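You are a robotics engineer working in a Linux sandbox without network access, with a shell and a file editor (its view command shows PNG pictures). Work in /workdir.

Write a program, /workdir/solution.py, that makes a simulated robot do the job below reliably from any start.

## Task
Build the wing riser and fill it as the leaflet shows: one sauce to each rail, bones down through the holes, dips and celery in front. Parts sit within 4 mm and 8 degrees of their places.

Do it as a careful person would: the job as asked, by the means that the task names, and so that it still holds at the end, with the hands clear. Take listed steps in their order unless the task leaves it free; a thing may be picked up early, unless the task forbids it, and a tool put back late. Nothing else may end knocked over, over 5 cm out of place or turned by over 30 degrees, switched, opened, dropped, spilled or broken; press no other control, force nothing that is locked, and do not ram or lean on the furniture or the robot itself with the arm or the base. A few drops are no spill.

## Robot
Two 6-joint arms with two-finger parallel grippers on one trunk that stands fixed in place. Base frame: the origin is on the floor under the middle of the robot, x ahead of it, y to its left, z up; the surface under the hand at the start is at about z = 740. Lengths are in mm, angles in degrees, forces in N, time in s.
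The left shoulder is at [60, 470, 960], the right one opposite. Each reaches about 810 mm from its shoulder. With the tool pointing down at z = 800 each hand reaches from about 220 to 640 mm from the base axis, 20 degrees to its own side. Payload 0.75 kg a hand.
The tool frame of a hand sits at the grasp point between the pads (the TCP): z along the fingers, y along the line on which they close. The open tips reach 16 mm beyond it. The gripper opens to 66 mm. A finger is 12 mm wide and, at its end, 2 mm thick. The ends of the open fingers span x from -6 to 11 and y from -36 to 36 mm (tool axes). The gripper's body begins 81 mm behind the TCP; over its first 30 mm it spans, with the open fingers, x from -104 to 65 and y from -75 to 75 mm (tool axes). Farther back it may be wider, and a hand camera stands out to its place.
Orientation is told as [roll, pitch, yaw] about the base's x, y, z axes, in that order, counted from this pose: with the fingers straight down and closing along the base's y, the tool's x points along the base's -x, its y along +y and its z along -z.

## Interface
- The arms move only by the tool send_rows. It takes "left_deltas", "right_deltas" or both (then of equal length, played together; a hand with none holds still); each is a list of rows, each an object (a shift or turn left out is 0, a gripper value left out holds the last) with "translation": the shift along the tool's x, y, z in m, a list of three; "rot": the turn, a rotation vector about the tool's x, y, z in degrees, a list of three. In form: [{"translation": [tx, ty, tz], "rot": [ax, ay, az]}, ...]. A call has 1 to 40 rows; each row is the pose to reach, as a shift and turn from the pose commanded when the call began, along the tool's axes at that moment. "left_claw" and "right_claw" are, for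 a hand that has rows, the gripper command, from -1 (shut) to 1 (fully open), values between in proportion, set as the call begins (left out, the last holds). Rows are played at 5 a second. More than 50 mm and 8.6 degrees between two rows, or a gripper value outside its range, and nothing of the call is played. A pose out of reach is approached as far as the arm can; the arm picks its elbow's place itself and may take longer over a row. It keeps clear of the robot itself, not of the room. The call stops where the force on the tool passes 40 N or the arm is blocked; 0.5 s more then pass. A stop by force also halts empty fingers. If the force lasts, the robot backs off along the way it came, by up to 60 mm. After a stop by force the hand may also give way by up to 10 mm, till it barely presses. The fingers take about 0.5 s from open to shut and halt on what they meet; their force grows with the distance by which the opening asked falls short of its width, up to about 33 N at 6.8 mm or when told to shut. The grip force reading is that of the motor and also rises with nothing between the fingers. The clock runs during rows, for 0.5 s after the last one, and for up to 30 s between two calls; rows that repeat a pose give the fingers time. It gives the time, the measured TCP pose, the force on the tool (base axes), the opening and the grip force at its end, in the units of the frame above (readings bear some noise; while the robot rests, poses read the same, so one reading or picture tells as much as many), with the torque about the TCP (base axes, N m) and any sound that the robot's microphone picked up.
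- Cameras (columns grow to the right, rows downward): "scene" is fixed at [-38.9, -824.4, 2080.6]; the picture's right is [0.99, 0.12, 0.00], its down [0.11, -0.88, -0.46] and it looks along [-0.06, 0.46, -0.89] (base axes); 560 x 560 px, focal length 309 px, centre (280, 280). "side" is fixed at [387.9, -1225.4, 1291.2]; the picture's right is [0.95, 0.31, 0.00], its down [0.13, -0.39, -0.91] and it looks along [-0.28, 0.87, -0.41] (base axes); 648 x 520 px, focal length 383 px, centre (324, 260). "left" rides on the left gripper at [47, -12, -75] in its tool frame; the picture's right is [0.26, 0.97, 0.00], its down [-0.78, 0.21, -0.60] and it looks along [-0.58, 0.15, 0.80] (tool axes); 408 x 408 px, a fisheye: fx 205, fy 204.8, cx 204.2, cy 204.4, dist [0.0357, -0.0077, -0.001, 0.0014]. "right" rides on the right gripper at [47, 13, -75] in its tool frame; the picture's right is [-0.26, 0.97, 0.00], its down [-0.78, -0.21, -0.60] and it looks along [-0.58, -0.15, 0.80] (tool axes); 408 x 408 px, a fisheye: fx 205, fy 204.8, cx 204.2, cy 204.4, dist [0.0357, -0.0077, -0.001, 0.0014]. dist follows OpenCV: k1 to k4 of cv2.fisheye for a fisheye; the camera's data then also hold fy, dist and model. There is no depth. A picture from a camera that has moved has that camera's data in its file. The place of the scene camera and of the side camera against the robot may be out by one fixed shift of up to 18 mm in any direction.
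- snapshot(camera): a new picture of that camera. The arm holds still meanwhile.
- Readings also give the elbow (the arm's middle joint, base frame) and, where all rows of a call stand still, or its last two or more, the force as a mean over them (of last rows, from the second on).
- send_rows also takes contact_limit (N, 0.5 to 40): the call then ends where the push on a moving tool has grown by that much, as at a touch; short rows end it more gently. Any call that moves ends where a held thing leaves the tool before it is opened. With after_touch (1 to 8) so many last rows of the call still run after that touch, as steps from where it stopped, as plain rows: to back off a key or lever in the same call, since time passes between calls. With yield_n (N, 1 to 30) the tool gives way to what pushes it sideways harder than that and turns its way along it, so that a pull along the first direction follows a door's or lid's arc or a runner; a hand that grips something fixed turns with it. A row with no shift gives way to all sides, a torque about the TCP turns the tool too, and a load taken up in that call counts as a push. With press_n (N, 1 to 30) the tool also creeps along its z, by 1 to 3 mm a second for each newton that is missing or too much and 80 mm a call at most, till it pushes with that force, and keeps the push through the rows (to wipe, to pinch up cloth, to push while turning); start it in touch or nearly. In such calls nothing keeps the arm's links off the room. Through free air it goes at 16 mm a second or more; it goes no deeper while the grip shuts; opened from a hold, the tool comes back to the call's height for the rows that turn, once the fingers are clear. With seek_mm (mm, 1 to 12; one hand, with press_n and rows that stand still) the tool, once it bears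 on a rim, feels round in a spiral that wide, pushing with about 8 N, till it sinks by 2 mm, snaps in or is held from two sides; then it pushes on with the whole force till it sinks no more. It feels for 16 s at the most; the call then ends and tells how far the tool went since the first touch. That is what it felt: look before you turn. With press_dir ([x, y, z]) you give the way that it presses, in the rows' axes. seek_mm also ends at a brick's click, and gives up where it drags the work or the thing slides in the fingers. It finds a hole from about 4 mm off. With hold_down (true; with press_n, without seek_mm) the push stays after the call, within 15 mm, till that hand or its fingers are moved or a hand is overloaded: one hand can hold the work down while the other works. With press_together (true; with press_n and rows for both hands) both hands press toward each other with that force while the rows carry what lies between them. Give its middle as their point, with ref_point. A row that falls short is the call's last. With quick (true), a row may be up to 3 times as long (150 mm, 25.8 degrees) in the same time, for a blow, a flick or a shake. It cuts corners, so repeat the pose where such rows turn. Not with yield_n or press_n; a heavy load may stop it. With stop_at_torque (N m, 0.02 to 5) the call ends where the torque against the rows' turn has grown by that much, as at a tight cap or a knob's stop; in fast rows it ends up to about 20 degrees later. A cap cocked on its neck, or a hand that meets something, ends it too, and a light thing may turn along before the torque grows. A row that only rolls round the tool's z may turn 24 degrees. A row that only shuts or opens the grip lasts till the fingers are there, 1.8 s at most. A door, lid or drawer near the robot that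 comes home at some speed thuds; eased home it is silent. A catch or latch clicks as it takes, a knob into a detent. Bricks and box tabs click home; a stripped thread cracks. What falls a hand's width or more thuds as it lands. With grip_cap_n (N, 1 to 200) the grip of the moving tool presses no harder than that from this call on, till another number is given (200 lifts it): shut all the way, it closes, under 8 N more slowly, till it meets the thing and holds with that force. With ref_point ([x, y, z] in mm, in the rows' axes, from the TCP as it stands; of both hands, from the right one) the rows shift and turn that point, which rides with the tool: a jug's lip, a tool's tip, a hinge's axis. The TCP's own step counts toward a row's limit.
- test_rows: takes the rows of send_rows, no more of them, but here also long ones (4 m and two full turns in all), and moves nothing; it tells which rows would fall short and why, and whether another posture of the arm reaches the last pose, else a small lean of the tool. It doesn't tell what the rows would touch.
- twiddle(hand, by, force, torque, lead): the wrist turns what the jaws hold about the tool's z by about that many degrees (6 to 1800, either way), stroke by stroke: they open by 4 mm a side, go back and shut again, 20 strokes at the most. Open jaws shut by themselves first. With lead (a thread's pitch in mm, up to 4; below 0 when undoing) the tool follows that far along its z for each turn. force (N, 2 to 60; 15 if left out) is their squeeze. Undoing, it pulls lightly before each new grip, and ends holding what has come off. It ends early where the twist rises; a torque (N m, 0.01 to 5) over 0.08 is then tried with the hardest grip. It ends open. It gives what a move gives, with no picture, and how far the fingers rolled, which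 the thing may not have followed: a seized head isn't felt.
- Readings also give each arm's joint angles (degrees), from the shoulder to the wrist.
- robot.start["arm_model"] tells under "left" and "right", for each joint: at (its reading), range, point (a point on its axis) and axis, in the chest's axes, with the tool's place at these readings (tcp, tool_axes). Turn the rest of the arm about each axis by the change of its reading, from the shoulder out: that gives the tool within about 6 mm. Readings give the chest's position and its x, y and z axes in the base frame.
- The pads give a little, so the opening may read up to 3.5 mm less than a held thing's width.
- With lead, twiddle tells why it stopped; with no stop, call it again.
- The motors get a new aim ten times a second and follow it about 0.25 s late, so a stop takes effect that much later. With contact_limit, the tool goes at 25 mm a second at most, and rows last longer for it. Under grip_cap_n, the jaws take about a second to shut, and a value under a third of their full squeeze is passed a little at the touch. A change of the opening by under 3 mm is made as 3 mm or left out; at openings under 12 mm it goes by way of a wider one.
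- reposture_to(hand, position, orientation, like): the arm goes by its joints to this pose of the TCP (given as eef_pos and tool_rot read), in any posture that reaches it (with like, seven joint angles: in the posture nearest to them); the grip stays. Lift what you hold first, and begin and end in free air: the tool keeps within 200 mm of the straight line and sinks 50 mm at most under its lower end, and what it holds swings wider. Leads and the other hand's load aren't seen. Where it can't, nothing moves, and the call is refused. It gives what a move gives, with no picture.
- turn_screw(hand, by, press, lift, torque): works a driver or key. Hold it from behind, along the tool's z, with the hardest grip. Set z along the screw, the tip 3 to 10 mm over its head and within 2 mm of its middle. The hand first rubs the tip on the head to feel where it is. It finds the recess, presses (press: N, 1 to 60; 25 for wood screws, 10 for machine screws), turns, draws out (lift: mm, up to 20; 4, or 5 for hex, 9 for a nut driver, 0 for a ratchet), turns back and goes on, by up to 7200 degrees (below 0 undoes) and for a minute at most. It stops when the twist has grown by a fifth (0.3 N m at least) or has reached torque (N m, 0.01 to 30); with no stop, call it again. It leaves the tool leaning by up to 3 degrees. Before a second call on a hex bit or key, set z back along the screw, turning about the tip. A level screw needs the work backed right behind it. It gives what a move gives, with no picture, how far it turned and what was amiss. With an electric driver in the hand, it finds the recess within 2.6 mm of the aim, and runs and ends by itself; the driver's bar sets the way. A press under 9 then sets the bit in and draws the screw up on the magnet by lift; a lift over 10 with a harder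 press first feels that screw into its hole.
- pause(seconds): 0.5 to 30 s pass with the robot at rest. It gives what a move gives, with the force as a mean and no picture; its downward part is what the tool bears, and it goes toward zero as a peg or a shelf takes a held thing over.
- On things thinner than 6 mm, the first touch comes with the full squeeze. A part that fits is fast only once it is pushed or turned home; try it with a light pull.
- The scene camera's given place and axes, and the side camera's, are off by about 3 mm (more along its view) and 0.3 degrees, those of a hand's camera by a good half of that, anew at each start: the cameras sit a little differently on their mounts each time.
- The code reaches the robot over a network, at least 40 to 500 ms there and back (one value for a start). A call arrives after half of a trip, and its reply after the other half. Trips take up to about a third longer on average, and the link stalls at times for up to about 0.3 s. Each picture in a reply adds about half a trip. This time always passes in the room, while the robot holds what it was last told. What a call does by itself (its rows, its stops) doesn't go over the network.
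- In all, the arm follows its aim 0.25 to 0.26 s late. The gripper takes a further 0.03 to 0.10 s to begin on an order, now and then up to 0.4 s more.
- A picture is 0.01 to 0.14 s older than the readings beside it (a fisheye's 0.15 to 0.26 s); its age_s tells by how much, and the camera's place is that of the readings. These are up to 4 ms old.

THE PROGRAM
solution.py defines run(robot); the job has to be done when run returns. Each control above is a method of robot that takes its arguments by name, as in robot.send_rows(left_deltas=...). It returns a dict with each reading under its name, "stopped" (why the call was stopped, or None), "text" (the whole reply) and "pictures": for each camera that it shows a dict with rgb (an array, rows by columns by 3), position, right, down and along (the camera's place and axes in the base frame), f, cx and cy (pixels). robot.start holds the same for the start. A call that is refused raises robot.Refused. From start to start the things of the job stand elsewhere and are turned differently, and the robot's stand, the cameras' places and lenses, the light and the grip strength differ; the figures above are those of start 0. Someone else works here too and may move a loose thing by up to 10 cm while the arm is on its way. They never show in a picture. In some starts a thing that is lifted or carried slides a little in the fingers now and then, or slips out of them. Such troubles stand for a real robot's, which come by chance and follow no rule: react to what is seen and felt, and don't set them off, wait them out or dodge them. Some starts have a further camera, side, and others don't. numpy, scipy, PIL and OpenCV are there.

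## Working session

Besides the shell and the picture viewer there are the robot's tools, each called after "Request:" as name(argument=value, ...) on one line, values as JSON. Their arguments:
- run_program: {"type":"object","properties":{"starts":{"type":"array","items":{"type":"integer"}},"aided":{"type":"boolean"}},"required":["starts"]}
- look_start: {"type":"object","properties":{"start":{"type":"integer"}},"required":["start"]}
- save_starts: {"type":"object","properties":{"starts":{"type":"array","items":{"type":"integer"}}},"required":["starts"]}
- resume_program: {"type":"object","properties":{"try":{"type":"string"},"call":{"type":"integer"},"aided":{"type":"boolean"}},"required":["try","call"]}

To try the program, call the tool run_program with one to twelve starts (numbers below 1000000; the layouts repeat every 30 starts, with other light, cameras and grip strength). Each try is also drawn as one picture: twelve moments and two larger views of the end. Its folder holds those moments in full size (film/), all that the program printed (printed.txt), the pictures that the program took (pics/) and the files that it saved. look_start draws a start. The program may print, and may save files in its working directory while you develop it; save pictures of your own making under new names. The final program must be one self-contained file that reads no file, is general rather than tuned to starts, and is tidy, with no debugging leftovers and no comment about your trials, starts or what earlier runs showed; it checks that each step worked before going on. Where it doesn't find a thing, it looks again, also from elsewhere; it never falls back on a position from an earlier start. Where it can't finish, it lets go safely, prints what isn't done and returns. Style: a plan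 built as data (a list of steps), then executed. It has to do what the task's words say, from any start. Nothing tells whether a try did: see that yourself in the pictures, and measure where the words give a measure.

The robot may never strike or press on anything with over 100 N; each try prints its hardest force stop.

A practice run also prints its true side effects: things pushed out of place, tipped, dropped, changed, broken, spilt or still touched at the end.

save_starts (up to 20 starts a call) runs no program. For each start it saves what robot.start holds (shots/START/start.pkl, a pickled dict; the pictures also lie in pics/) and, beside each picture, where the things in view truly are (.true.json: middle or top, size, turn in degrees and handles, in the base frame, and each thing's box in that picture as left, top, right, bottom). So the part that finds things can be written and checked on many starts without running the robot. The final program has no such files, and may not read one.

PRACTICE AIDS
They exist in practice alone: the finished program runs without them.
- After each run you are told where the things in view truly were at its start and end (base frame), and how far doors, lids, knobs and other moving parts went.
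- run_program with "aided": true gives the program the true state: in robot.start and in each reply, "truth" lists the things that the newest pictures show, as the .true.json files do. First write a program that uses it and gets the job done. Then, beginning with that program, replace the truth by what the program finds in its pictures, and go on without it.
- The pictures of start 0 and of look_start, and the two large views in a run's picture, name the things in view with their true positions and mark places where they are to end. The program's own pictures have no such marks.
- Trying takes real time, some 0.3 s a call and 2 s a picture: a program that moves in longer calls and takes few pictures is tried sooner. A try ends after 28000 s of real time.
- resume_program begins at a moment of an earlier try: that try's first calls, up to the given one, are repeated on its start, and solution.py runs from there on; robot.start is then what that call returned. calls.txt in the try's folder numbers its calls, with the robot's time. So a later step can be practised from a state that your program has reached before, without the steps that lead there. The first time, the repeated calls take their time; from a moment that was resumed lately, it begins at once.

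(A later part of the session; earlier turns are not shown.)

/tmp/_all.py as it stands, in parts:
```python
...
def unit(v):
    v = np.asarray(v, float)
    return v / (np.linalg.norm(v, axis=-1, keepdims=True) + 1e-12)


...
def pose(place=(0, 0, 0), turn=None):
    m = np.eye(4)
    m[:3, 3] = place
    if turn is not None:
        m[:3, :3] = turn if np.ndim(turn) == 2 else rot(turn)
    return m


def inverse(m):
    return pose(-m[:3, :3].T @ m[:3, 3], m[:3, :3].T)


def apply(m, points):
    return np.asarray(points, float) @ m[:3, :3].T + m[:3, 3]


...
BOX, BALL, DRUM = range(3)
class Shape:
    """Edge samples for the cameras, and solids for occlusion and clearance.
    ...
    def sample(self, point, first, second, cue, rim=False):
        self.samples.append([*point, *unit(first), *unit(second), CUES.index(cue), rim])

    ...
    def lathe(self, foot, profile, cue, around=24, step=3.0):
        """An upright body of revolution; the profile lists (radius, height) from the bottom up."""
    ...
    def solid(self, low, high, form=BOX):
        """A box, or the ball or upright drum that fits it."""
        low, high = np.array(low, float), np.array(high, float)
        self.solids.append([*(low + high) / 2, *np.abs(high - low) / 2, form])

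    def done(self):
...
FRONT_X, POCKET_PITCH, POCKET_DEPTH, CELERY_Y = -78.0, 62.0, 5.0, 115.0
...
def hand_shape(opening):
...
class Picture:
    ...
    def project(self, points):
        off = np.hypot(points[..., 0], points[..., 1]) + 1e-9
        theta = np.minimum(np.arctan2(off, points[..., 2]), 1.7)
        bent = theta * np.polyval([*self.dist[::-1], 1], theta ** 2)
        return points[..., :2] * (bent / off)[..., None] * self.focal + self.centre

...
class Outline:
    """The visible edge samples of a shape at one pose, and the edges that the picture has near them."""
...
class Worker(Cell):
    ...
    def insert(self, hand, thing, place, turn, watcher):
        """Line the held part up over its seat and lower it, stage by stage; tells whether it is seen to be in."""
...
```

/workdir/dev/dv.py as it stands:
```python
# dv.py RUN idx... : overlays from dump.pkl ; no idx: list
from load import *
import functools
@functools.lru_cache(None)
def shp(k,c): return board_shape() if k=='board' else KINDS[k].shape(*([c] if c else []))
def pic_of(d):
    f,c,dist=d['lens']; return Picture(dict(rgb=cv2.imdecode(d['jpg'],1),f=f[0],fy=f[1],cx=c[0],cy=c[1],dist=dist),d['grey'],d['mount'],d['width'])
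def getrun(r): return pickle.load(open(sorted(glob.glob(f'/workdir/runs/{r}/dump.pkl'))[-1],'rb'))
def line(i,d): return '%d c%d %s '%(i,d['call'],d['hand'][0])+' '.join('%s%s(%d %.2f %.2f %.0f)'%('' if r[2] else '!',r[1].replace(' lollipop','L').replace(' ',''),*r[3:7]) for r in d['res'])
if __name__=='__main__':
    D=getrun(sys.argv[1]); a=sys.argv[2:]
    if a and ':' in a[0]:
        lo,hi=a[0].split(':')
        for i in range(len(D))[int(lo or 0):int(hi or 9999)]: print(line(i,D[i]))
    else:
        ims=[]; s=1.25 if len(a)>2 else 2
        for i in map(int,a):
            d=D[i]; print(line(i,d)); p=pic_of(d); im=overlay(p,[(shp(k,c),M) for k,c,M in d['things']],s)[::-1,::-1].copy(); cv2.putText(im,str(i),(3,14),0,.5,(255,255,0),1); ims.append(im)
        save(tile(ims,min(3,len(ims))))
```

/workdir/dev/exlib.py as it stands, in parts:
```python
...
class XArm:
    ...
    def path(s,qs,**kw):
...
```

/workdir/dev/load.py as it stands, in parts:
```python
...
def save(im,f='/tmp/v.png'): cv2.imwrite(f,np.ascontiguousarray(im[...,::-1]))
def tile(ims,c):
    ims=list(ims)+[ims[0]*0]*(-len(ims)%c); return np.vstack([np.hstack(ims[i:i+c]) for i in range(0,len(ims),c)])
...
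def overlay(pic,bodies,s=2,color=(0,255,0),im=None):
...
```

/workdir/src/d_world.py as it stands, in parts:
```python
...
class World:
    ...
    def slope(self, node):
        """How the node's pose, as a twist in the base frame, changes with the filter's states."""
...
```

View /workdir/runs/020_start3/film.png

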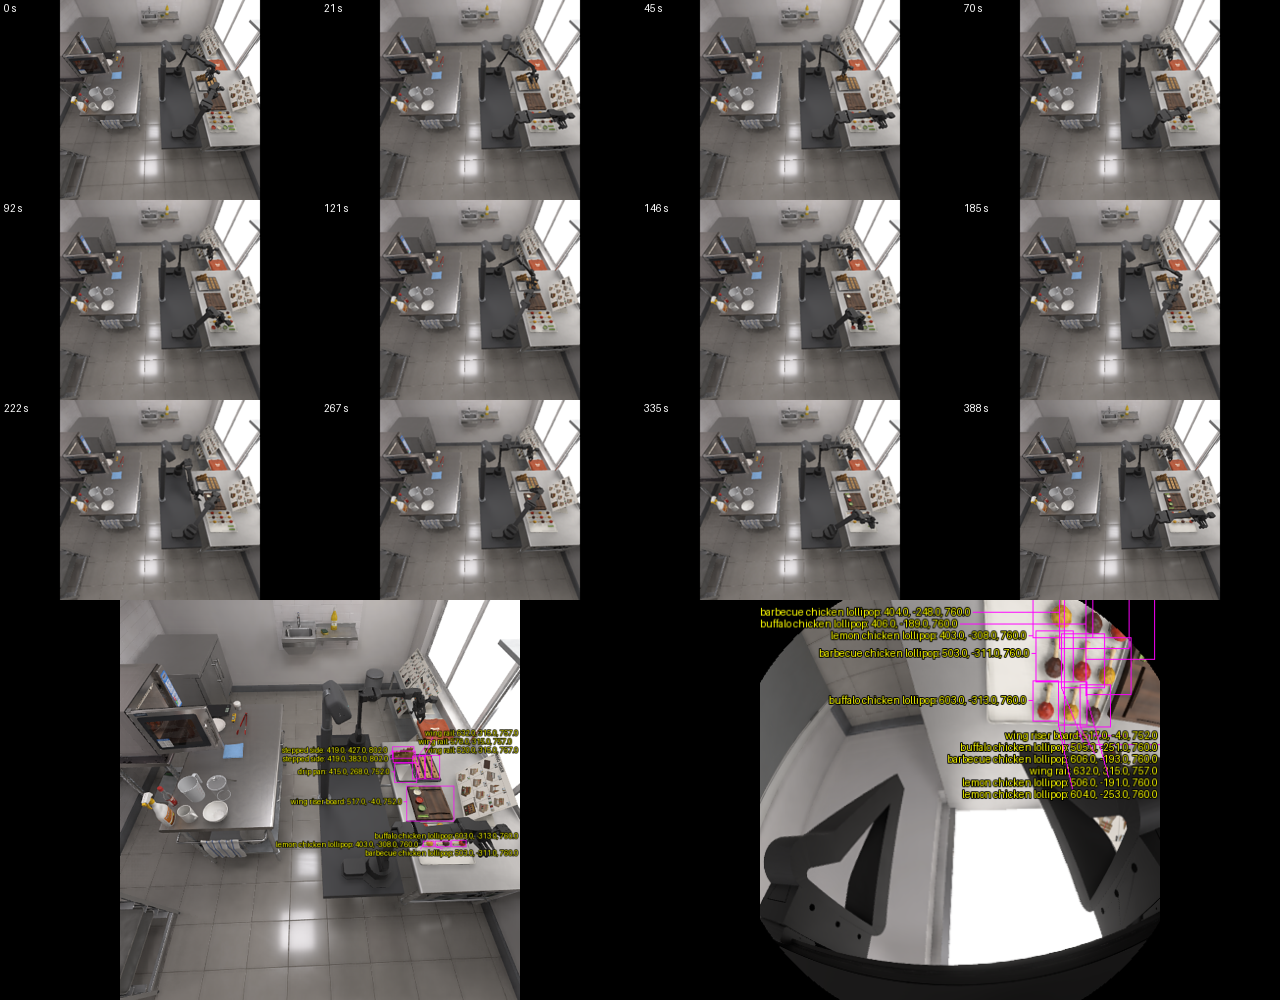

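```bash
cd /workdir; for s in 15 18 11 4; do echo == $s; cat runs/020_start$s/log.txt | grep -v "TEXT" | cut -c1-150 | head -60; done
```

```text
== 15
  #0 c49 p13 t64 searched 9s  missing 14
  #1 c66 p18 t93 searched 5s  missing []
#2 c68 p18 t102 cpu19 STEP 15 cup pale
  c68 p18 t102 pick r cost 0.5 lean 42 at [-0.  -2.7 27. ]
    c78 p21 t116 took w47.3 f9.4 local [-0.  -0.2  0.  -0.8 -0.   0.4]
    c80 p22 t118 hold seen 0 of 1
  #3 c80 p22 t118 put r cost 0.2 tilt 0
    c87 p24 t132 hold seen 1 of 2
    c90 p26 t136 over w off [-0.3 -4.2 12.3] rot [ 0.6 -0.8  0.2] w47.3 F[-3. -8.  1.]
    c93 p28 t140 hold seen 1 of 2
    c93 p28 t140 over w off [ 2.   0.9 12.6] rot [ 3.4 -0.3 -0.2] w47.3 F[-5. -9.  1.]
    c96 p30 t144 hold seen 1 of 2
    c96 p30 t144 over w off [ 2.   0.8 14.2] rot [ 0.9 -0.6  0. ] w47.3 F[-5. -8.  3.]
    c99 p32 t148 over w off [3.3 4.1 9.6] rot [-1.5  2.1  0.9] w47.0 F[-5. -9.  4.]
    c102 p34 t152 over w off [1.4 1.1 8.5] rot [ 3.3 -0.8 -0.1] w46.8 F[-0. -0.  0.]
    c105 p36 t156 over w off [-2.   0.4  5. ] rot [2.5 0.7 0.6] w46.8 F[-3. -3.  1.]
    c108 p38 t160 over w off [-1.1 -0.7  7.9] rot [-0.5 -0.8 -0.1] w46.8 F[-6. -9.  1.]
    c111 p40 t163 DOWN w off [0.2 4.9 9. ] rot [ 0.5  0.2 -0.2] w46.8 F[-4. -6.  4.]
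    c114 p42 t166 hold seen 1 of 2
    c117 p44 t169 hold seen 1 of 2
    c117 p44 t169 over w off [ 0.7  1.1 13. ] rot [ 2.6 -0.2  0.2] w46.8 F[-4. -9.  1.]
    c120 p46 t173 over w off [-0.  -1.2  7.8] rot [ 0.1  0.1 -0.1] w46.8 F[-6. -9.  0.]
    c123 p48 t177 hold seen 1 of 2
    c123 p48 t177 over w off [ 0.6  1.1 12. ] rot [ 0.2 -0.1 -0.1] w46.8 F[-3. -5. -0.]
    c126 p50 t181 hold seen 1 of 2
    c126 p50 t181 over w off [ 1.3  2.3 14.1] rot [ 0.9  0.2 -0. ] w46.8 F[1. 1. 0.]
    c129 p52 t186 over w off [-0.4  0.1  7.8] rot [-0.1 -0.1 -0.9] w46.8 F[-4. -8.  1.]
    c132 p54 t188 DOWN w off [-0.5  2.1  8.9] rot [-2.4  0.1  0.3] w46.8 F[ 1. -0.  1.]
    c138 p58 t194 over w off [-1.5 -3.1  7.6] rot [-0.8  0.2 -0.3] w46.8 F[-4. -8.  1.]
    c141 p60 t198 hold seen 1 of 2
    c141 p60 t198 over w off [ 1.   0.3 14.7] rot [0.5 0.1 0.2] w46.8 F[ 0. -1.  1.]
    c144 p62 t202 DOWN w off [-0.   0.6  2.8] rot [0.5 0.  0. ] w46.8 F[ -6. -10.   6.]
    c150 p64 t213 free off [1.3 1.4 2.2] rot [ 1.5 -0.4 -1.9] w60.7 F[ 3.  6. -2.]
  c150 p64 t213 pick l cost 0.0 lean 2 at [ 0.  0. 28.]
    c163 p67 t233 took w46.3 f9.0 local [ 0.   0.1  0.  -0.1 -0.  -0.3]
  #4 c165 p68 t234 put l cost 0.1 tilt 0
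    c171 p70 t246 hold seen 1 of 2
    c174 p72 t250 hold seen 1 of 2
    c174 p72 t250 over w off [ 0.8  1.  11.4] rot [ 0.  -0.   0.1] w46.3 F[ 0. -0.  1.]
    c177 p74 t254 hold seen 1 of 2
    c177 p74 t254 over w off [ 0.6  0.2 10.9] rot [-0.1 -0.1  0. ] w46.3 F[ 0. -1. -1.]
    c180 p76 t257 hold seen 1 of 2
    c180 p76 t257 DOWN w off [0.4 0.4 3.6] rot [0.  0.1 0.3] w46.1 F[-1.  2.  8.]
    c183 p78 t260 hold seen 1 of 2
    c186 p80 t263 hold seen 1 of 2
    c186 p80 t263 over w off [-0.9  0.8 12.9] rot [0.1 0.2 0.2] w45.6 F[ 0. -1.  1.]
    c189 p82 t267 hold seen 1 of 2
    c189 p82 t267 over w off [ 0.8 -0.3 10.4] rot [ 0.1 -0.1  0.1] w45.6 F[1. 0. 1.]
    c192 p84 t270 hold seen 1 of 2
    c192 p84 t270 DOWN w off [ 0.8 -0.4  3.5] rot [ 0.  -0.3  0.2] w45.6 F[-2.  2.  8.]
    c195 p86 t273 hold seen 1 of 2
    c198 p88 t277 hold seen 1 of 2
    c198 p88 t277 over w off [-0.8 -0.4 12.3] rot [-0.2 -0.2  0. ] w45.6 F[ 0. -1.  0.]
    c201 p90 t280 DOWN w off [ 0.5 -0.8  2.9] rot [-0.5 -1.   0.5] w45.6 F[-3.  2.  9.]
    c204 p92 t283 hold seen 1 of 2
    c207 p94 t286 hold seen 1 of 2
    c207 p94 t286 over w off [-0.7 -0.  13.3] rot [-0.   0.3 -0.1] w45.4 F[1. 0. 1.]
    c210 p96 t289 DOWN w off [ 1.6 -0.6  2.9] rot [-0.3 -1.1  0.1] w45.4 F[-1.  3.  9.]
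  #5 c211 p96 t292 TROUBLE the pale cup doesn't go into its place
#6 c219 p98 t309 cpu29 STEP 15 cup pale
== 18
  #0 c49 p13 t55 searched 10s  missing 14
  #1 c66 p18 t80 searched 6s  missing []
#2 c68 p18 t88 cpu19 STEP 15 cup pale
  c68 p18 t88 pick r cost 0.0 lean 14 at [ 1.   0.  27.9]
    c78 p21 t98 took w45.9 f10.6 local [ 0.  -0.6  0.  -1.8  0.  -2.2]
  #3 c80 p22 t100 put r cost 0.0 tilt 0
    c87 p24 t114 hold seen 1 of 2
    c90 p26 t117 over w off [-0.9 -2.3  8.9] rot [-0.1 -1.3 -0.2] w45.9 F[-4. -4.  2.]
    c93 p28 t120 hold seen 1 of 2
    c93 p28 t120 over w off [ 0.9 -0.3 11.2] rot [ 0.1 -0.9  0.2] w45.9 F[-0. -0.  0.]
    c96 p30 t123 hold seen 1 of 2
    c96 p30 t123 DOWN w off [0.9 1.6 3.2] rot [ 0.2 -0.3 -0.2] w45.9 F[2. 1. 7.]
    c99 p32 t125 hold seen 1 of 2
    c102 p34 t128 hold seen 1 of 2
    c102 p34 t128 over w off [-0.2  1.5 13.4] rot [ 0.   0.3 -0. ] w45.9 F[1. 0. 1.]
    c105 p36 t131 over w off [-0.1 -0.   9.3] rot [-0.   0.7  0.5] w45.6 F[-1. -0.  1.]
    c108 p38 t133 hold seen 1 of 2
    c108 p38 t133 DOWN w off [-0.1 -0.5  3.3] rot [-0.3 -0.4  0.2] w45.6 F[-6. -7.  6.]
    c111 p40 t135 hold seen 1 of 2
    c114 p42 t138 hold seen 1 of 2
    c114 p42 t138 over w off [-0.9  0.3 11.6] rot [-0.1 -0.2  0. ] w45.6 F[-2. -2.  1.]
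    c117 p44 t140 hold seen 1 of 2
    c117 p44 t140 DOWN w off [0.1 2.  3.7] rot [0.2 0.3 0.1] w45.6 F[-2. -2.  5.]
    c120 p46 t142 hold seen 1 of 2
    c123 p48 t145 hold seen 1 of 2
    c123 p48 t145 over w off [-0.8  0.1 14.3] rot [ 0.1 -1.6 -0.4] w45.6 F[0. 1. 0.]
    c126 p50 t147 hold seen 1 of 2
    c126 p50 t147 DOWN w off [0.3 0.9 2.3] rot [ 0.4 -1.3 -0.1] w45.0 F[1. 3. 6.]
    c132 p52 t157 free off [0.6 1.7 5. ] rot [ 0.2  0.5 -0.2] w60.8 F[ 3.  5. -2.]
  #4 c132 p52 t157 TROUBLE the pale cup doesn't sit in its place
#5 c134 p52 t160 cpu24 STEP 15 cup pale
  c134 p52 t160 pick l cost 0.0 lean 6 at [-0.4  0.3 28. ]
    c148 p55 t178 took w46.8 f9.9 local [-0.  -0.1 -0.  -0.9 -0.  -1. ]
  #6 c150 p56 t180 put l cost 0.0 tilt 0
  #7 c152 p56 t182 TROUBLE no clear way for the left hand
#8 c160 p58 t197 cpu26 STEP 15 cup pale
  #9 c160 p58 t197 put l cost 0.0 tilt 0
  #10 c162 p58 t198 TROUBLE no clear way for the left hand
#11 c170 p60 t214 cpu28 STEP 15 cup pale
  #12 c170 p60 t214 put l cost 0.0 tilt 0
  #13 c172 p60 t215 TROUBLE no clear way for the left hand
#14 c180 p62 t230 cpu29 STEP 15 cup pale
  #15 c180 p62 t230 put l cost 0.0 tilt 0
  #16 c182 p62 t232 TROUBLE no clear way for the left hand
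    c187 p64 t239 hold seen 1 of 2
#17 c190 p64 t246 cpu30 STEP 15 cup pale
  #18 c190 p64 t246 put l cost 0.0 tilt 0
  #19 c192 p64 t248 TROUBLE no clear way for the left hand
#20 c200 p66 t262 cpu31 STEP 15 cup pale
  #21 c200 p66 t262 put l cost 0.0 tilt 0
  #22 c202 p66 t263 TROUBLE no clear way for the left hand
#23 c210 p68 t281 cpu33 STEP 15 cup pale
  #24 c210 p68 t281 put l cost 0.0 tilt 0
    c213 p68 t285 let go at w46.8
== 11
  #0 c49 p13 t51 searched 9s  missing 14
  #1 c66 p18 t75 searched 5s  missing []
#2 c68 p18 t83 cpu19 STEP 15 cup pale
  c68 p18 t83 pick r cost 0.6 lean 42 at [-0.  -2.7 27. ]
    c79 p21 t96 took w47.0 f9.0 local [-0.  -0.1 -0.  -0.1 -0.   0.2]
    c81 p22 t97 hold seen 0 of 1
  #3 c81 p22 t97 put r cost 0.3 tilt 0
    c88 p24 t112 hold seen 0 of 2
    c91 p26 t116 hold seen 1 of 2
    c91 p26 t116 over w off [ 1.3  2.1 10.5] rot [-0.7  0.   0.7] w47.0 F[-1. -3.  1.]
    c94 p28 t118 hold seen 1 of 2
    c94 p28 t118 over w off [ 0.7  5.2 15.2] rot [ 0.7 -0.6  0.5] w47.0 F[-0. -1.  1.]
    c97 p30 t122 hold seen 1 of 2
    c97 p30 t122 over w off [ 0.4  0.5 12.4] rot [-1.3 -0.6  0.3] w47.0 F[ 0. -1. -0.]
    c100 p32 t124 hold seen 1 of 2
    c100 p32 t124 DOWN w off [-0.6  2.   3.8] rot [-2.  -0.3  0. ] w46.8 F[0. 2. 3.]
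    c103 p34 t126 hold seen 1 of 2
    c106 p36 t129 hold seen 1 of 2
    c106 p36 t129 over w off [ 8.2  9.9 69.8] rot [ 4.7 -0.7 -0.3] w46.8 F[ -6. -12.   2.]
    c109 p38 t131 hold seen 1 of 2
    c109 p38 t131 over w off [ 7.5 15.1 78.8] rot [ 6.  -0.3 -0.3] w46.8 F[-1. -1.  1.]
    c112 p40 t134 hold seen 1 of 2
    c112 p40 t134 over w off [ 7.1 15.2 87.8] rot [ 6.1 -0.7 -0. ] w46.8 F[-1. -5.  3.]
    c115 p42 t136 hold seen 1 of 2
    c115 p42 t136 over w off [ 6.1 13.9 74. ] rot [ 7.1  1.3 -0.6] w46.8 F[-5. -8.  1.]
  #4 c115 p42 t136 TROUBLE the right hand can't reach [372. 170. 791.]
    c133 p44 t151 hold seen 1 of 2
#5 c135 p44 t155 cpu27 STEP 15 cup pale
  #6 c135 p44 t155 put r cost 0.0 tilt 0
  #7 c137 p44 t156 TROUBLE no clear way for the right hand
    c141 p46 t161 hold seen 1 of 2
#8 c143 p46 t165 cpu27 STEP 15 cup pale
  #9 c143 p46 t165 put r cost 0.0 tilt 0
  #10 c145 p46 t166 TROUBLE no clear way for the right hand
    c149 p48 t170 hold seen 1 of 2
#11 c151 p48 t175 cpu28 STEP 15 cup pale
  #12 c151 p48 t175 put r cost 0.0 tilt 0
  #13 c153 p48 t176 TROUBLE no clear way for the right hand
    c157 p50 t180 hold seen 1 of 2
#14 c159 p50 t185 cpu29 STEP 15 cup pale
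  #15 c159 p50 t185 put r cost 0.0 tilt 0
  #16 c161 p50 t186 TROUBLE no clear way for the right hand
#17 c167 p52 t195 cpu30 STEP 15 cup pale
  #18 c167 p52 t195 put r cost 0.0 tilt 0
  #19 c169 p52 t196 TROUBLE no clear way for the right hand
    c173 p54 t200 hold seen 1 of 2
#20 c175 p54 t204 cpu30 STEP 15 cup pale
  #21 c175 p54 t204 put r cost 0.0 tilt 0
  #22 c177 p54 t206 TROUBLE no clear way for the right hand
    c181 p56 t210 hold seen 1 of 2
#23 c183 p56 t214 cpu31 STEP 15 cup pale
  #24 c183 p56 t214 put r cost 0.0 tilt 0
  #25 c185 p56 t216 put r cost 0.0 tilt 0
    c188 p56 t219 let go at w46.8
== 4
  #0 c49 p13 t55 searched 9s  missing 14
  #1 c66 p18 t79 searched 5s  missing []
#2 c68 p18 t88 cpu19 STEP 15 cup pale
  c68 p18 t88 pick r cost 0.5 lean 42 at [-0.5 -2.6 27. ]
    c78 p21 t100 took w46.0 f8.7 local [-0.  -0.  -0.  -0.  -0.  -1.1]
    c80 p22 t102 hold seen 0 of 1
  #3 c80 p22 t102 put r cost 0.3 tilt 0
    c87 p24 t116 hold seen 1 of 2
    c90 p26 t120 hold seen 1 of 2
    c90 p26 t120 over w off [0.8 1.4 8.8] rot [-4.9 -0.  -0.3] w45.8 F[-3. -5.  0.]
    c93 p28 t123 over w off [-2.4 -0.6  5.9] rot [ 3.7  1.4 -1.2] w45.8 F[-3. -5.  1.]
    c96 p30 t127 over w off [ 1.3 -0.4  9.2] rot [-0.2 -0.1 -0.5] w46.0 F[-4. -5.  1.]
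    c99 p32 t130 over w off [ 2.1  2.3 12.8] rot [ 1.3  0.  -0.3] w45.8 F[ 1. -1.  1.]
    c102 p34 t134 over w off [-5.1 -5.1  9. ] rot [-3.8  0.9  0.5] w45.8 F[-6. -8.  1.]
    c105 p36 t137 hold seen 1 of 2
    c105 p36 t137 over w off [2.5 2.4 8.2] rot [-0.2 -2.6 -0.2] w46.0 F[-4. -6.  0.]
    c108 p38 t140 over w off [1.2 0.1 9.4] rot [ 0.6 -0.2 -0.6] w45.8 F[-4. -5.  1.]
    c111 p40 t142 hold seen 1 of 2
    c111 p40 t142 DOWN w off [0.2 0.7 2.7] rot [-1.2  0.3 -0.5] w45.8 F[-4. -6.  3.]
    c114 p42 t145 hold seen 1 of 2
    c117 p44 t148 hold seen 1 of 2
    c117 p44 t148 over w off [-0.4  0.8 10.9] rot [ 2.6 -0.4 -0. ] w45.8 F[-5. -6.  2.]
    c120 p46 t151 hold seen 1 of 2
    c120 p46 t151 over w off [4.7 5.4 8.5] rot [-0.1  1.8  0.4] w45.8 F[-1. -1.  0.]
    c123 p48 t154 hold seen 1 of 2
    c123 p48 t154 over w off [ 1.1  1.4 13.6] rot [ 0.9 -0.3 -0.8] w45.8 F[-0. -1.  2.]
    c126 p50 t158 hold seen 1 of 2
    c126 p50 t158 over w off [ 0.1 -0.9  7.5] rot [ 0.5  0.1 -0.4] w45.8 F[1. 0. 1.]
    c129 p52 t160 DOWN w off [-1.5 -1.   2.7] rot [ 0.3 -1.2 -0.5] w45.8 F[-6. -7.  3.]
    c132 p54 t162 hold seen 1 of 2
    c135 p56 t165 over w off [-0.8  0.2 14.9] rot [-1.8  0.6  0.4] w45.8 F[-5. -6.  1.]
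    c138 p58 t167 hold seen 1 of 2
    c138 p58 t167 DOWN w off [6.1 5.3 5.8] rot [2.1 1.3 0.1] w45.8 F[2. 1. 4.]
    c141 p60 t170 hold seen 1 of 2
    c144 p62 t173 over w off [-3.3 -4.1 13.3] rot [-1.5 -1.1  0.3] w45.8 F[-3. -3.  0.]
    c147 p64 t176 hold seen 1 of 2
    c147 p64 t176 over w off [1.4 1.7 7.5] rot [ 0.8  1.6 -0. ] w45.8 F[-3. -3.  1.]
    c150 p66 t180 over w off [-1.  -2.6 12.4] rot [-0.8 -1.8  0.4] w45.8 F[-3. -4.  1.]
    c153 p68 t183 hold seen 1 of 2
    c153 p68 t183 over w off [2.2 3.1 8.6] rot [ 1.   1.5 -0.1] w45.8 F[ 2.  1. -0.]
    c156 p70 t187 over w off [-4.9 -3.2 10.6] rot [ 0.7 -0.9 -0.2] w45.8 F[-4. -4.  0.]
    c159 p72 t190 over w off [-2.5 -0.5  7.8] rot [-0.8  1.1 -0.4] w45.6 F[-6. -5.  1.]
    c162 p74 t194 over w off [ 2.5  1.9 14.8] rot [ 0.5 -0.7 -0.8] w45.6 F[ 0. -0.  0.]
    c165 p76 t197 over w off [ 0.5 -1.1  5.6] rot [ 0.6  0.1 -1. ] w45.6 F[-6. -6.  2.]
    c168 p78 t199 DOWN w off [1.1 0.4 2.8] rot [-0.3 -0.1  0.3] w45.6 F[-8. -9.  4.]
    c174 p80 t208 free off [1.2 0.5 2.2] rot [ 1.4 -0.   1.2] w60.5 F[ 5.  6. -1.]
  c174 p80 t208 pick l cost 0.1 lean 20 at [-0.2  1.4 27.7]
    c187 p83 t226 took w46.6 f9.2 local [ 0.  -0.3  0.   1.1 -0.  -0.3]
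  #4 c189 p84 t228 put l cost 0.2 tilt 0
    c199 p88 t242 over w off [ 1.5  0.5 13.3] rot [-0.4  0.1  0.1] w46.6 F[ 2. -0.  1.]
    c202 p90 t245 over w off [0.2 0.8 9.7] rot [ 0.2 -0.2 -0. ] w46.6 F[-1.  1.  1.]
    c205 p92 t248 DOWN w off [ 1.4 -1.4  2.5] rot [-0.2 -0.2 -0. ] w46.6 F[-1.  1.  7.]
    c211 p94 t256 free off [ 0.6 -1.9 -0.3] rot [1.  2.1 0.1] w60.5 F[ 6. -5. -1.]
#5 c211 p94 t256 cpu28 STEP 16 cup red
  c211 p94 t256 pick r cost 0.5 lean 42 at [-0.  -2.7 27. ]
    c223 p97 t272 took w46.2 f8.7 local [ 0.   0.1 -0.   0.1 -0.  -0.4]
  #6 c225 p98 t274 put r cost 0.3 tilt 0
    c235 p102 t291 over w off [ 0.  -0.5 14. ] rot [-1.4  0.5 -0.3] w46.2 F[-4. -6.  0.]
    c238 p104 t294 hold seen 1 of 2
    c238 p104 t294 DOWN w off [2.2 1.9 4.3] rot [-0.9 -1.3  0.2] w46.2 F[ 0. -3.  2.]
```

```bash
cd /workdir/dev; python3 dv.py 020_start15 18:40 | cut -c1-220; python3 dv.py 020_start15 20 21 24 25 28 29 >/dev/null
```

```text
18 c72 r redcup(43 0.88 1.00 2) palecup(67 0.79 0.89 5) yellowL(22 0.82 0.87 0) greencup(33 0.82 0.98 5) brownL(33 0.91 1.00 2) !redL(10 0.90 0.89 2) brownL(16 0.81 0.86 0)
19 c74 r redcup(37 0.76 0.88 0) palecup(65 0.80 0.80 2) greencup(29 0.52 0.83 1) yellowL(21 0.67 0.76 0) brownL(28 0.64 0.71 1) brownL(13 0.77 0.81 0) !redL(0 0.00 0.00 0)
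20 c76 r redcup(24 0.71 0.65 0) !palecup(44 0.86 0.15 1) greencup(22 0.68 1.00 2) yellowL(22 0.73 0.79 1) brownL(12 0.67 0.67 2) brownL(12 0.67 0.68 0) redL(26 0.85 0.94 3)
21 c80 r redcup(62 0.95 0.99 1) !palecup(34 0.88 0.21 0) greencup(51 0.75 0.96 3) !yellowL(15 0.40 0.45 1) !brownL(0 0.00 0.00 0) !brownL(6 1.00 0.99 0) !redL(7 0.71 0.84 0)
22 c86 r !pan(9 0.78 1.00 1) board(207 0.72 0.92 4) palecup(28 0.79 0.75 1) !yellowL(0 0.00 0.00 0)
23 c87 l board(270 0.85 0.95 5) !palecup(21 0.05 1.00 0)
24 c89 r !pan(0 0.00 0.00 0) board(190 0.75 0.89 0) palecup(29 0.90 0.63 0) !yellowL(0 0.00 0.00 0) !redL(0 0.00 0.00 0)
25 c90 l board(256 0.79 0.90 0) palecup(28 0.57 1.00 2)
26 c92 r !pan(0 0.00 0.00 0) board(183 0.74 0.91 1) palecup(46 0.87 0.64 0) !yellowL(0 0.00 0.00 0) !redL(0 0.00 0.00 0)
27 c93 l board(259 0.80 0.94 1) !palecup(28 0.25 1.00 2)
28 c95 r !pan(0 0.00 0.00 0) board(188 0.74 0.89 0) palecup(46 0.76 0.64 0) !yellowL(0 0.00 0.00 0) !redL(0 0.00 0.00 0)
29 c96 l board(246 0.81 0.94 1) !palecup(30 0.37 1.00 0)
30 c98 r !pan(0 0.00 0.00 0) board(192 0.71 0.85 1) palecup(45 0.98 1.00 2) !yellowL(0 0.00 0.00 0)
31 c99 l board(240 0.82 0.96 0) palecup(44 0.50 1.00 3)
32 c101 r !pan(0 0.00 0.00 0) board(212 0.70 0.78 0) palecup(44 0.98 1.00 1) !yellowL(0 0.00 0.00 0)
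33 c102 l board(245 0.82 0.93 0) palecup(30 0.57 1.00 0)
34 c104 r !pan(0 0.00 0.00 0) board(214 0.67 0.86 1) palecup(45 0.82 1.00 0) !yellowL(0 0.00 0.00 0)
35 c105 l board(252 0.81 0.91 0) palecup(30 0.57 1.00 3)
36 c107 r !pan(0 0.00 0.00 0) board(232 0.81 0.91 0) palecup(45 0.93 0.98 2) !yellowL(0 0.00 0.00 0)
37 c108 l board(253 0.81 0.93 0) palecup(45 0.71 1.00 1)
38 c110 r !pan(0 0.00 0.00 0) board(225 0.68 0.88 0) palecup(44 0.95 0.97 1) !yellowL(0 0.00 0.00 0)
39 c111 l board(249 0.82 0.91 0) palecup(37 0.54 1.00 0)
```

View /tmp/v.png

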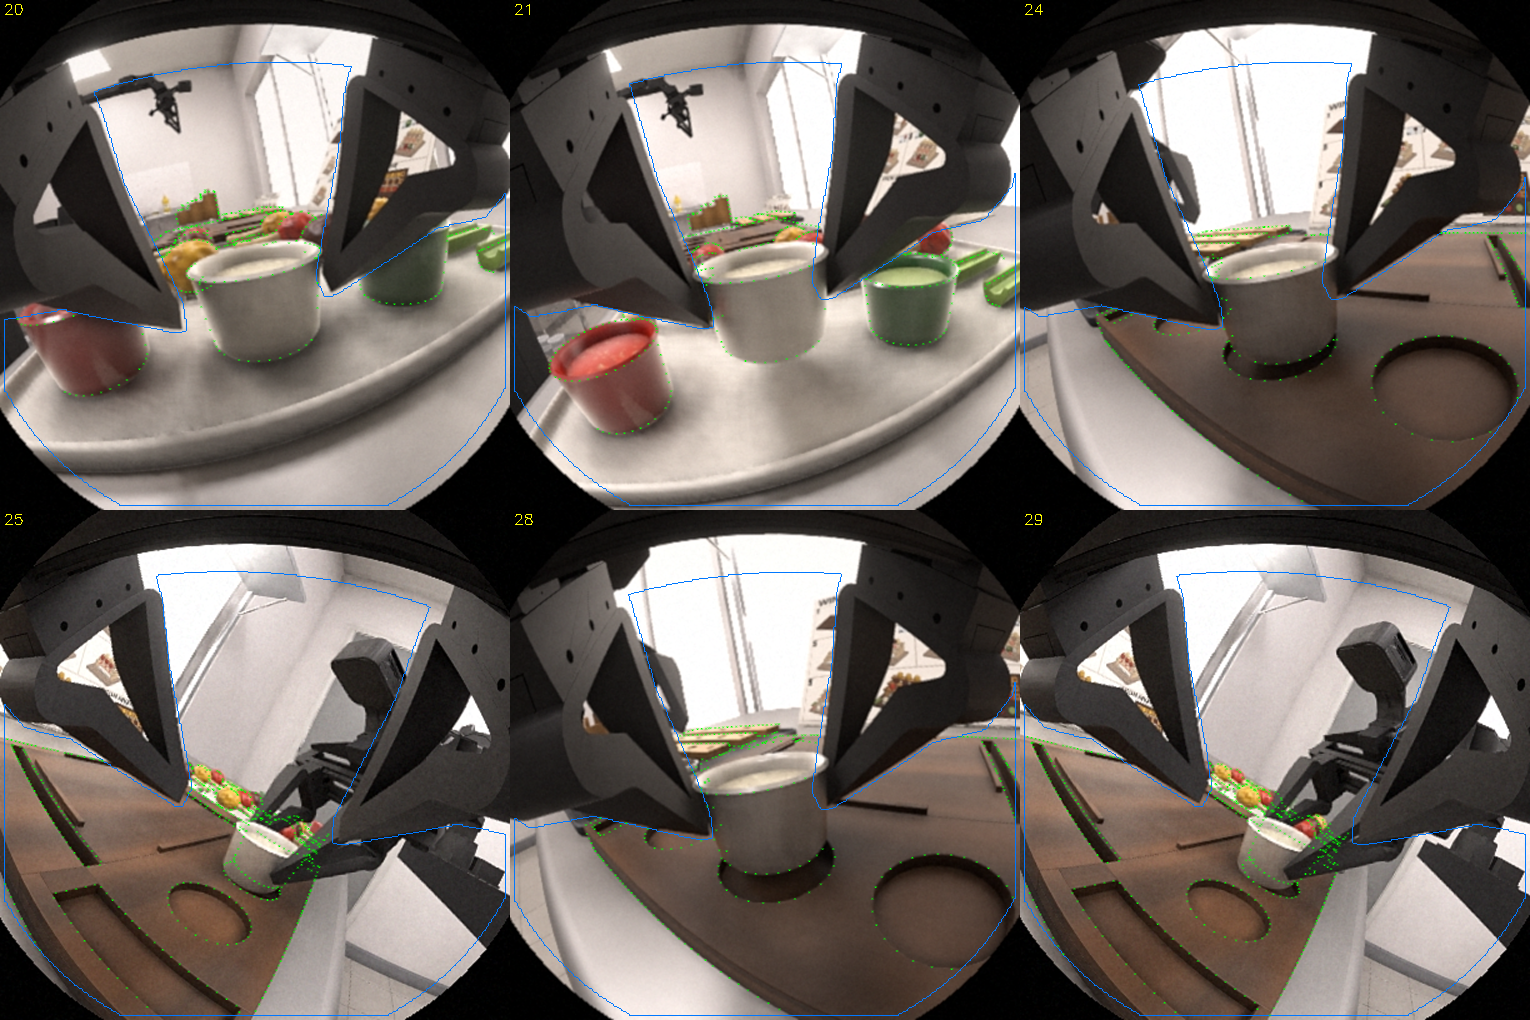

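```bash
cd /workdir/dev; cat > /tmp/pd.py <<'E'
import sys; sys.path.insert(0,'/workdir/dev')
from dv import *
D=getrun('020_start15'); ims=[]
for i,c in ((28,(FRONT_X,0,0)),(25,(FRONT_X,CELERY_Y,0)),(25,(FRONT_X,POCKET_PITCH,0))):
    d=D[i]; p=pic_of(d); M=[M for k,c_,M in d['things'] if k=='board'][0]
    s=5; im=cv2.resize(cv2.convertScaleAbs(p.rgb,alpha=1.8),None,fx=s,fy=s,interpolation=cv2.INTER_CUBIC)
    for z,col in ((0,(0,255,0)),(-3,(255,255,0)),(-5,(0,255,255))):
        pts=[(FRONT_X+22.7*np.cos(a),k*POCKET_PITCH+22.7*np.sin(a),z) for a in np.arange(0,6.28,.2) for k in (-1,0,1)]
        pts+=[(FRONT_X+x,CELERY_Y+y,z) for x in np.arange(-37.2,38,6) for y in (-11.65,11.65)]+[(FRONT_X+x,CELERY_Y+y,z) for x in (-37.2,37.2) for y in np.arange(-11,12,4)]
        for u in p.project(apply(M,pts)): cv2.circle(im,tuple(np.round((u+.5)*s-.5).astype(int).tolist()),1,col,-1)
    u=np.clip(((p.project(apply(M,c))+.5)*s).astype(int),280,408*s-280); ims.append(im[u[1]-280:u[1]+280,u[0]-280:u[0]+280][::-1,::-1])
save(np.hstack(ims))
E
python3 /tmp/pd.py
```

```text
(no output)
```

View /tmp/v.png

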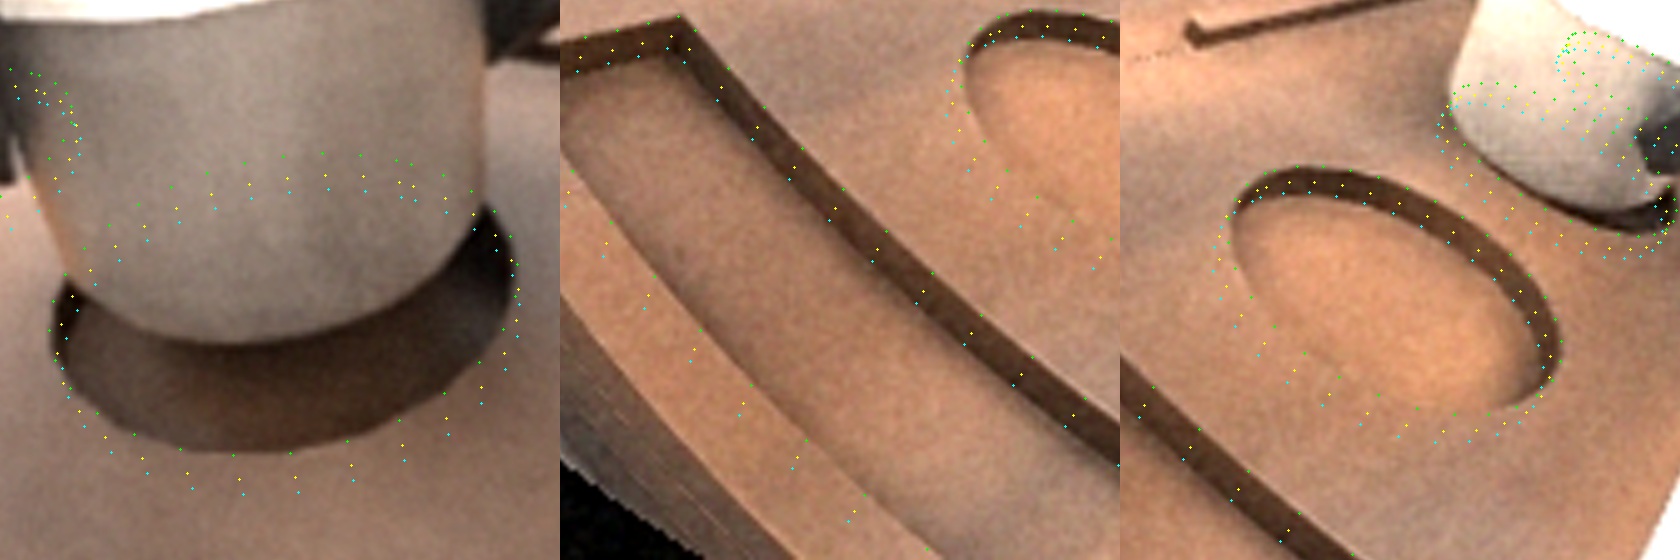

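```bash
cd /workdir/dev; cat > /tmp/pd.py <<'E'
import sys; sys.path.insert(0,'/workdir/dev')
from dv import *
D=getrun('020_start3'); ims=[]
for i,col in ((34,'pale'),(35,'pale'),(50,'red'),(51,'red'),(62,'green'),(61,'green')):
    d=D[i]; print(line(i,d)); p=pic_of(d); B=[M for k,c_,M in d['things'] if k=='board'][0]; M=[M for k,c_,M in d['things'] if k=='cup' and c_==col][0]
    print((inverse(B)@M)[:3,3])
    s=4; im=cv2.resize(cv2.convertScaleAbs(p.rgb,alpha=1.3),None,fx=s,fy=s,interpolation=cv2.INTER_CUBIC)
    overlay(p,[(shp('cup',col),M),(shp('board',None),B)],s,im=im)
    u=np.clip(((p.project(apply(M,(0,0,15)))+.5)*s).astype(int),240,408*s-240); ims.append(im[u[1]-240:u[1]+240,u[0]-240:u[0]+240][::-1,::-1])
save(tile(ims,3))
E
python3 /tmp/pd.py
```

```text
34 c106 r pan(12 1.00 1.00 0) board(249 0.89 0.88 2) palecup(56 0.91 1.00 8) rail(26 0.96 1.00 2) !yellowL(0 0.00 0.00 0)
[-78.29  61.94  -1.88]
35 c107 l board(310 0.79 0.97 0) palecup(38 0.74 0.98 3)
[-77.67  62.4   -2.41]
50 c156 r !pan(0 0.00 0.00 0) board(352 0.90 0.96 1) redcup(38 0.97 1.00 12) !redL(0 0.00 0.00 0) palecup(20 0.85 1.00 0) !yellowL(9 0.89 1.00 3) !brownL(0 0.00 0.00 0)
[-77.99   0.5   -5.55]
51 c157 l palecup(43 0.91 1.00 0) board(305 0.74 0.94 1) redcup(34 0.97 1.00 6)
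[-78.53   0.15  -4.41]
62 c201 r redL(14 1.00 1.00 0) board(379 0.82 0.89 1) greencup(49 0.98 1.00 18) yellowL(48 0.88 1.00 2) !brownL(0 0.00 0.00 0) !redL(0 0.00 0.00 0) redcup(46 0.93 1.00 1) !yellowL(0 0.00 0.00 0)
[-78.14 -62.34  -2.32]
61 c198 l !pan(0 0.00 0.00 0) board(270 0.79 0.92 1) greencup(14 0.71 1.00 1) redcup(31 0.74 0.85 0) palecup(42 0.71 0.83 2)
[-77.77 -62.03  -2.78]
```

View /tmp/v.png

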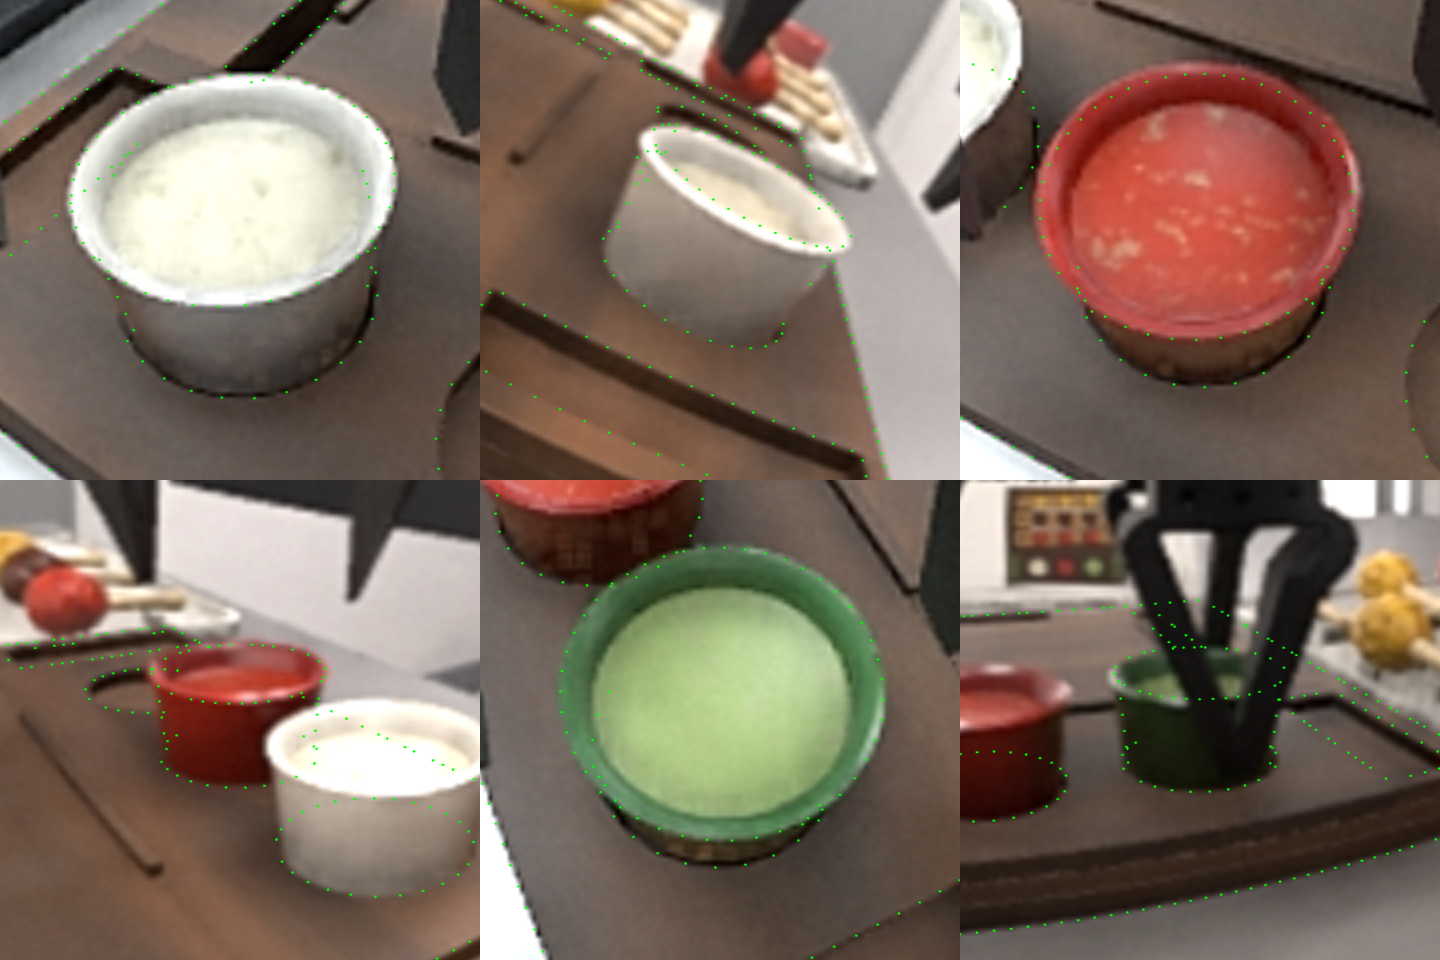

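```bash
cd /workdir/dev; cat > /tmp/cf.py <<'E'
import sys; sys.path.insert(0,'/workdir/dev')
from dv import *
def mk(colour,R,H,rb,rt):
    s = Shape(roughness=0.35, heart=25)
    s.lathe(np.zeros(3), [(0, 0), (rb, 0), (rt, 25)], "any", around=36, step=5)
    for out in map(heading, range(0, 360, 8)):
        s.sample(R * out + H * Z, Z, out, "any" if colour == "pale" else colour, rim=True)
    s.solid((-23.5, -23.5, 0), (23.5, 23.5, 31), DRUM)
    return s.done()
rows=[]
for run in ('020_start3','020_start4'):
    D=getrun(run)
    for i,d in enumerate(D):
        if not any(r[1]=='board' and r[2] for r in d['res']): continue
        B=[M for k,c_,M in d['things'] if k=='board'][0]; p=None
        for k,c,M in d['things']:
            if k!='cup': continue
            L=(inverse(B)@M)[:3,3]; seat=np.array([FRONT_X,{'pale':1,'red':0,'green':-1}[c]*POCKET_PITCH,-4])
            if np.linalg.norm(L-seat)>4 or M[2,3]<0 or np.linalg.norm(M[:3,3])>230: continue
            if d['hand'] and d['width']<50: continue
            p=p or pic_of(d)
            others=[(shp(k2,c2),M2) for k2,c2,M2 in d['things'] if M2 is not M]+[(hand_shape(round(d['other'][0])),d['other'][1])]
            sh=mk(c,24.6,31,21,23); at=B@pose(seat)
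            o=Outline(p,sh,at,others,np.diag([1e-4]*3+[1.,1,1]))
            if o.count<20: continue
            best=(o.strength/(1+(o.offset/o.gain[:,None]/1.5)**2)).argmax(1); n=np.arange(o.count)
            off=o.offset[n,best]/o.gain; st=o.strength[n,best]; P=sh.points[o.index]; out=o.slope[:,3:]/o.gain[:,None]
            rad=(out[:,:2]*unit(P[:,:2])).sum(1)
            for j in n[(st>0.4)&(np.abs(off)<3)]:
                rim=sh.rim[o.index[j]]; t=P[j,2]/25
                rows.append(((run,c),out[j,0],out[j,1],rad[j]*rim,out[j,2]*rim,rad[j]*(not rim)*(1-t),rad[j]*(not rim)*t,off[j],o.gain[j]))
keys=sorted({r[0] for r in rows}); A=np.zeros((len(rows),2*len(keys)+4)); b=np.array([r[7] for r in rows])
for j,r in enumerate(rows): k=keys.index(r[0]); A[j,2*k:2*k+2]=r[1:3]; A[j,-4:]=r[3:7]
w=np.ones(len(b))
for _ in range(10):
    x=np.linalg.lstsq(A*w[:,None],b*w,rcond=None)[0]; e=A@x-b; w=1/np.sqrt(1+(e/0.5)**2)
print(len(b),keys,x[:-4],x[-4:]+[24.6,31,21,23],np.median(np.abs(e)))
E
python3 /tmp/cf.py
```

```text
2831 [('020_start3', 'green'), ('020_start3', 'pale'), ('020_start3', 'red'), ('020_start4', 'green'), ('020_start4', 'pale'), ('020_start4', 'red')] [ 0.46  0.4   0.49  0.61  0.64  0.5  -0.19  0.39  0.76  1.71 -1.68 -0.42] [24.98 30.61 20.62 23.55] 0.30725390842529876
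```

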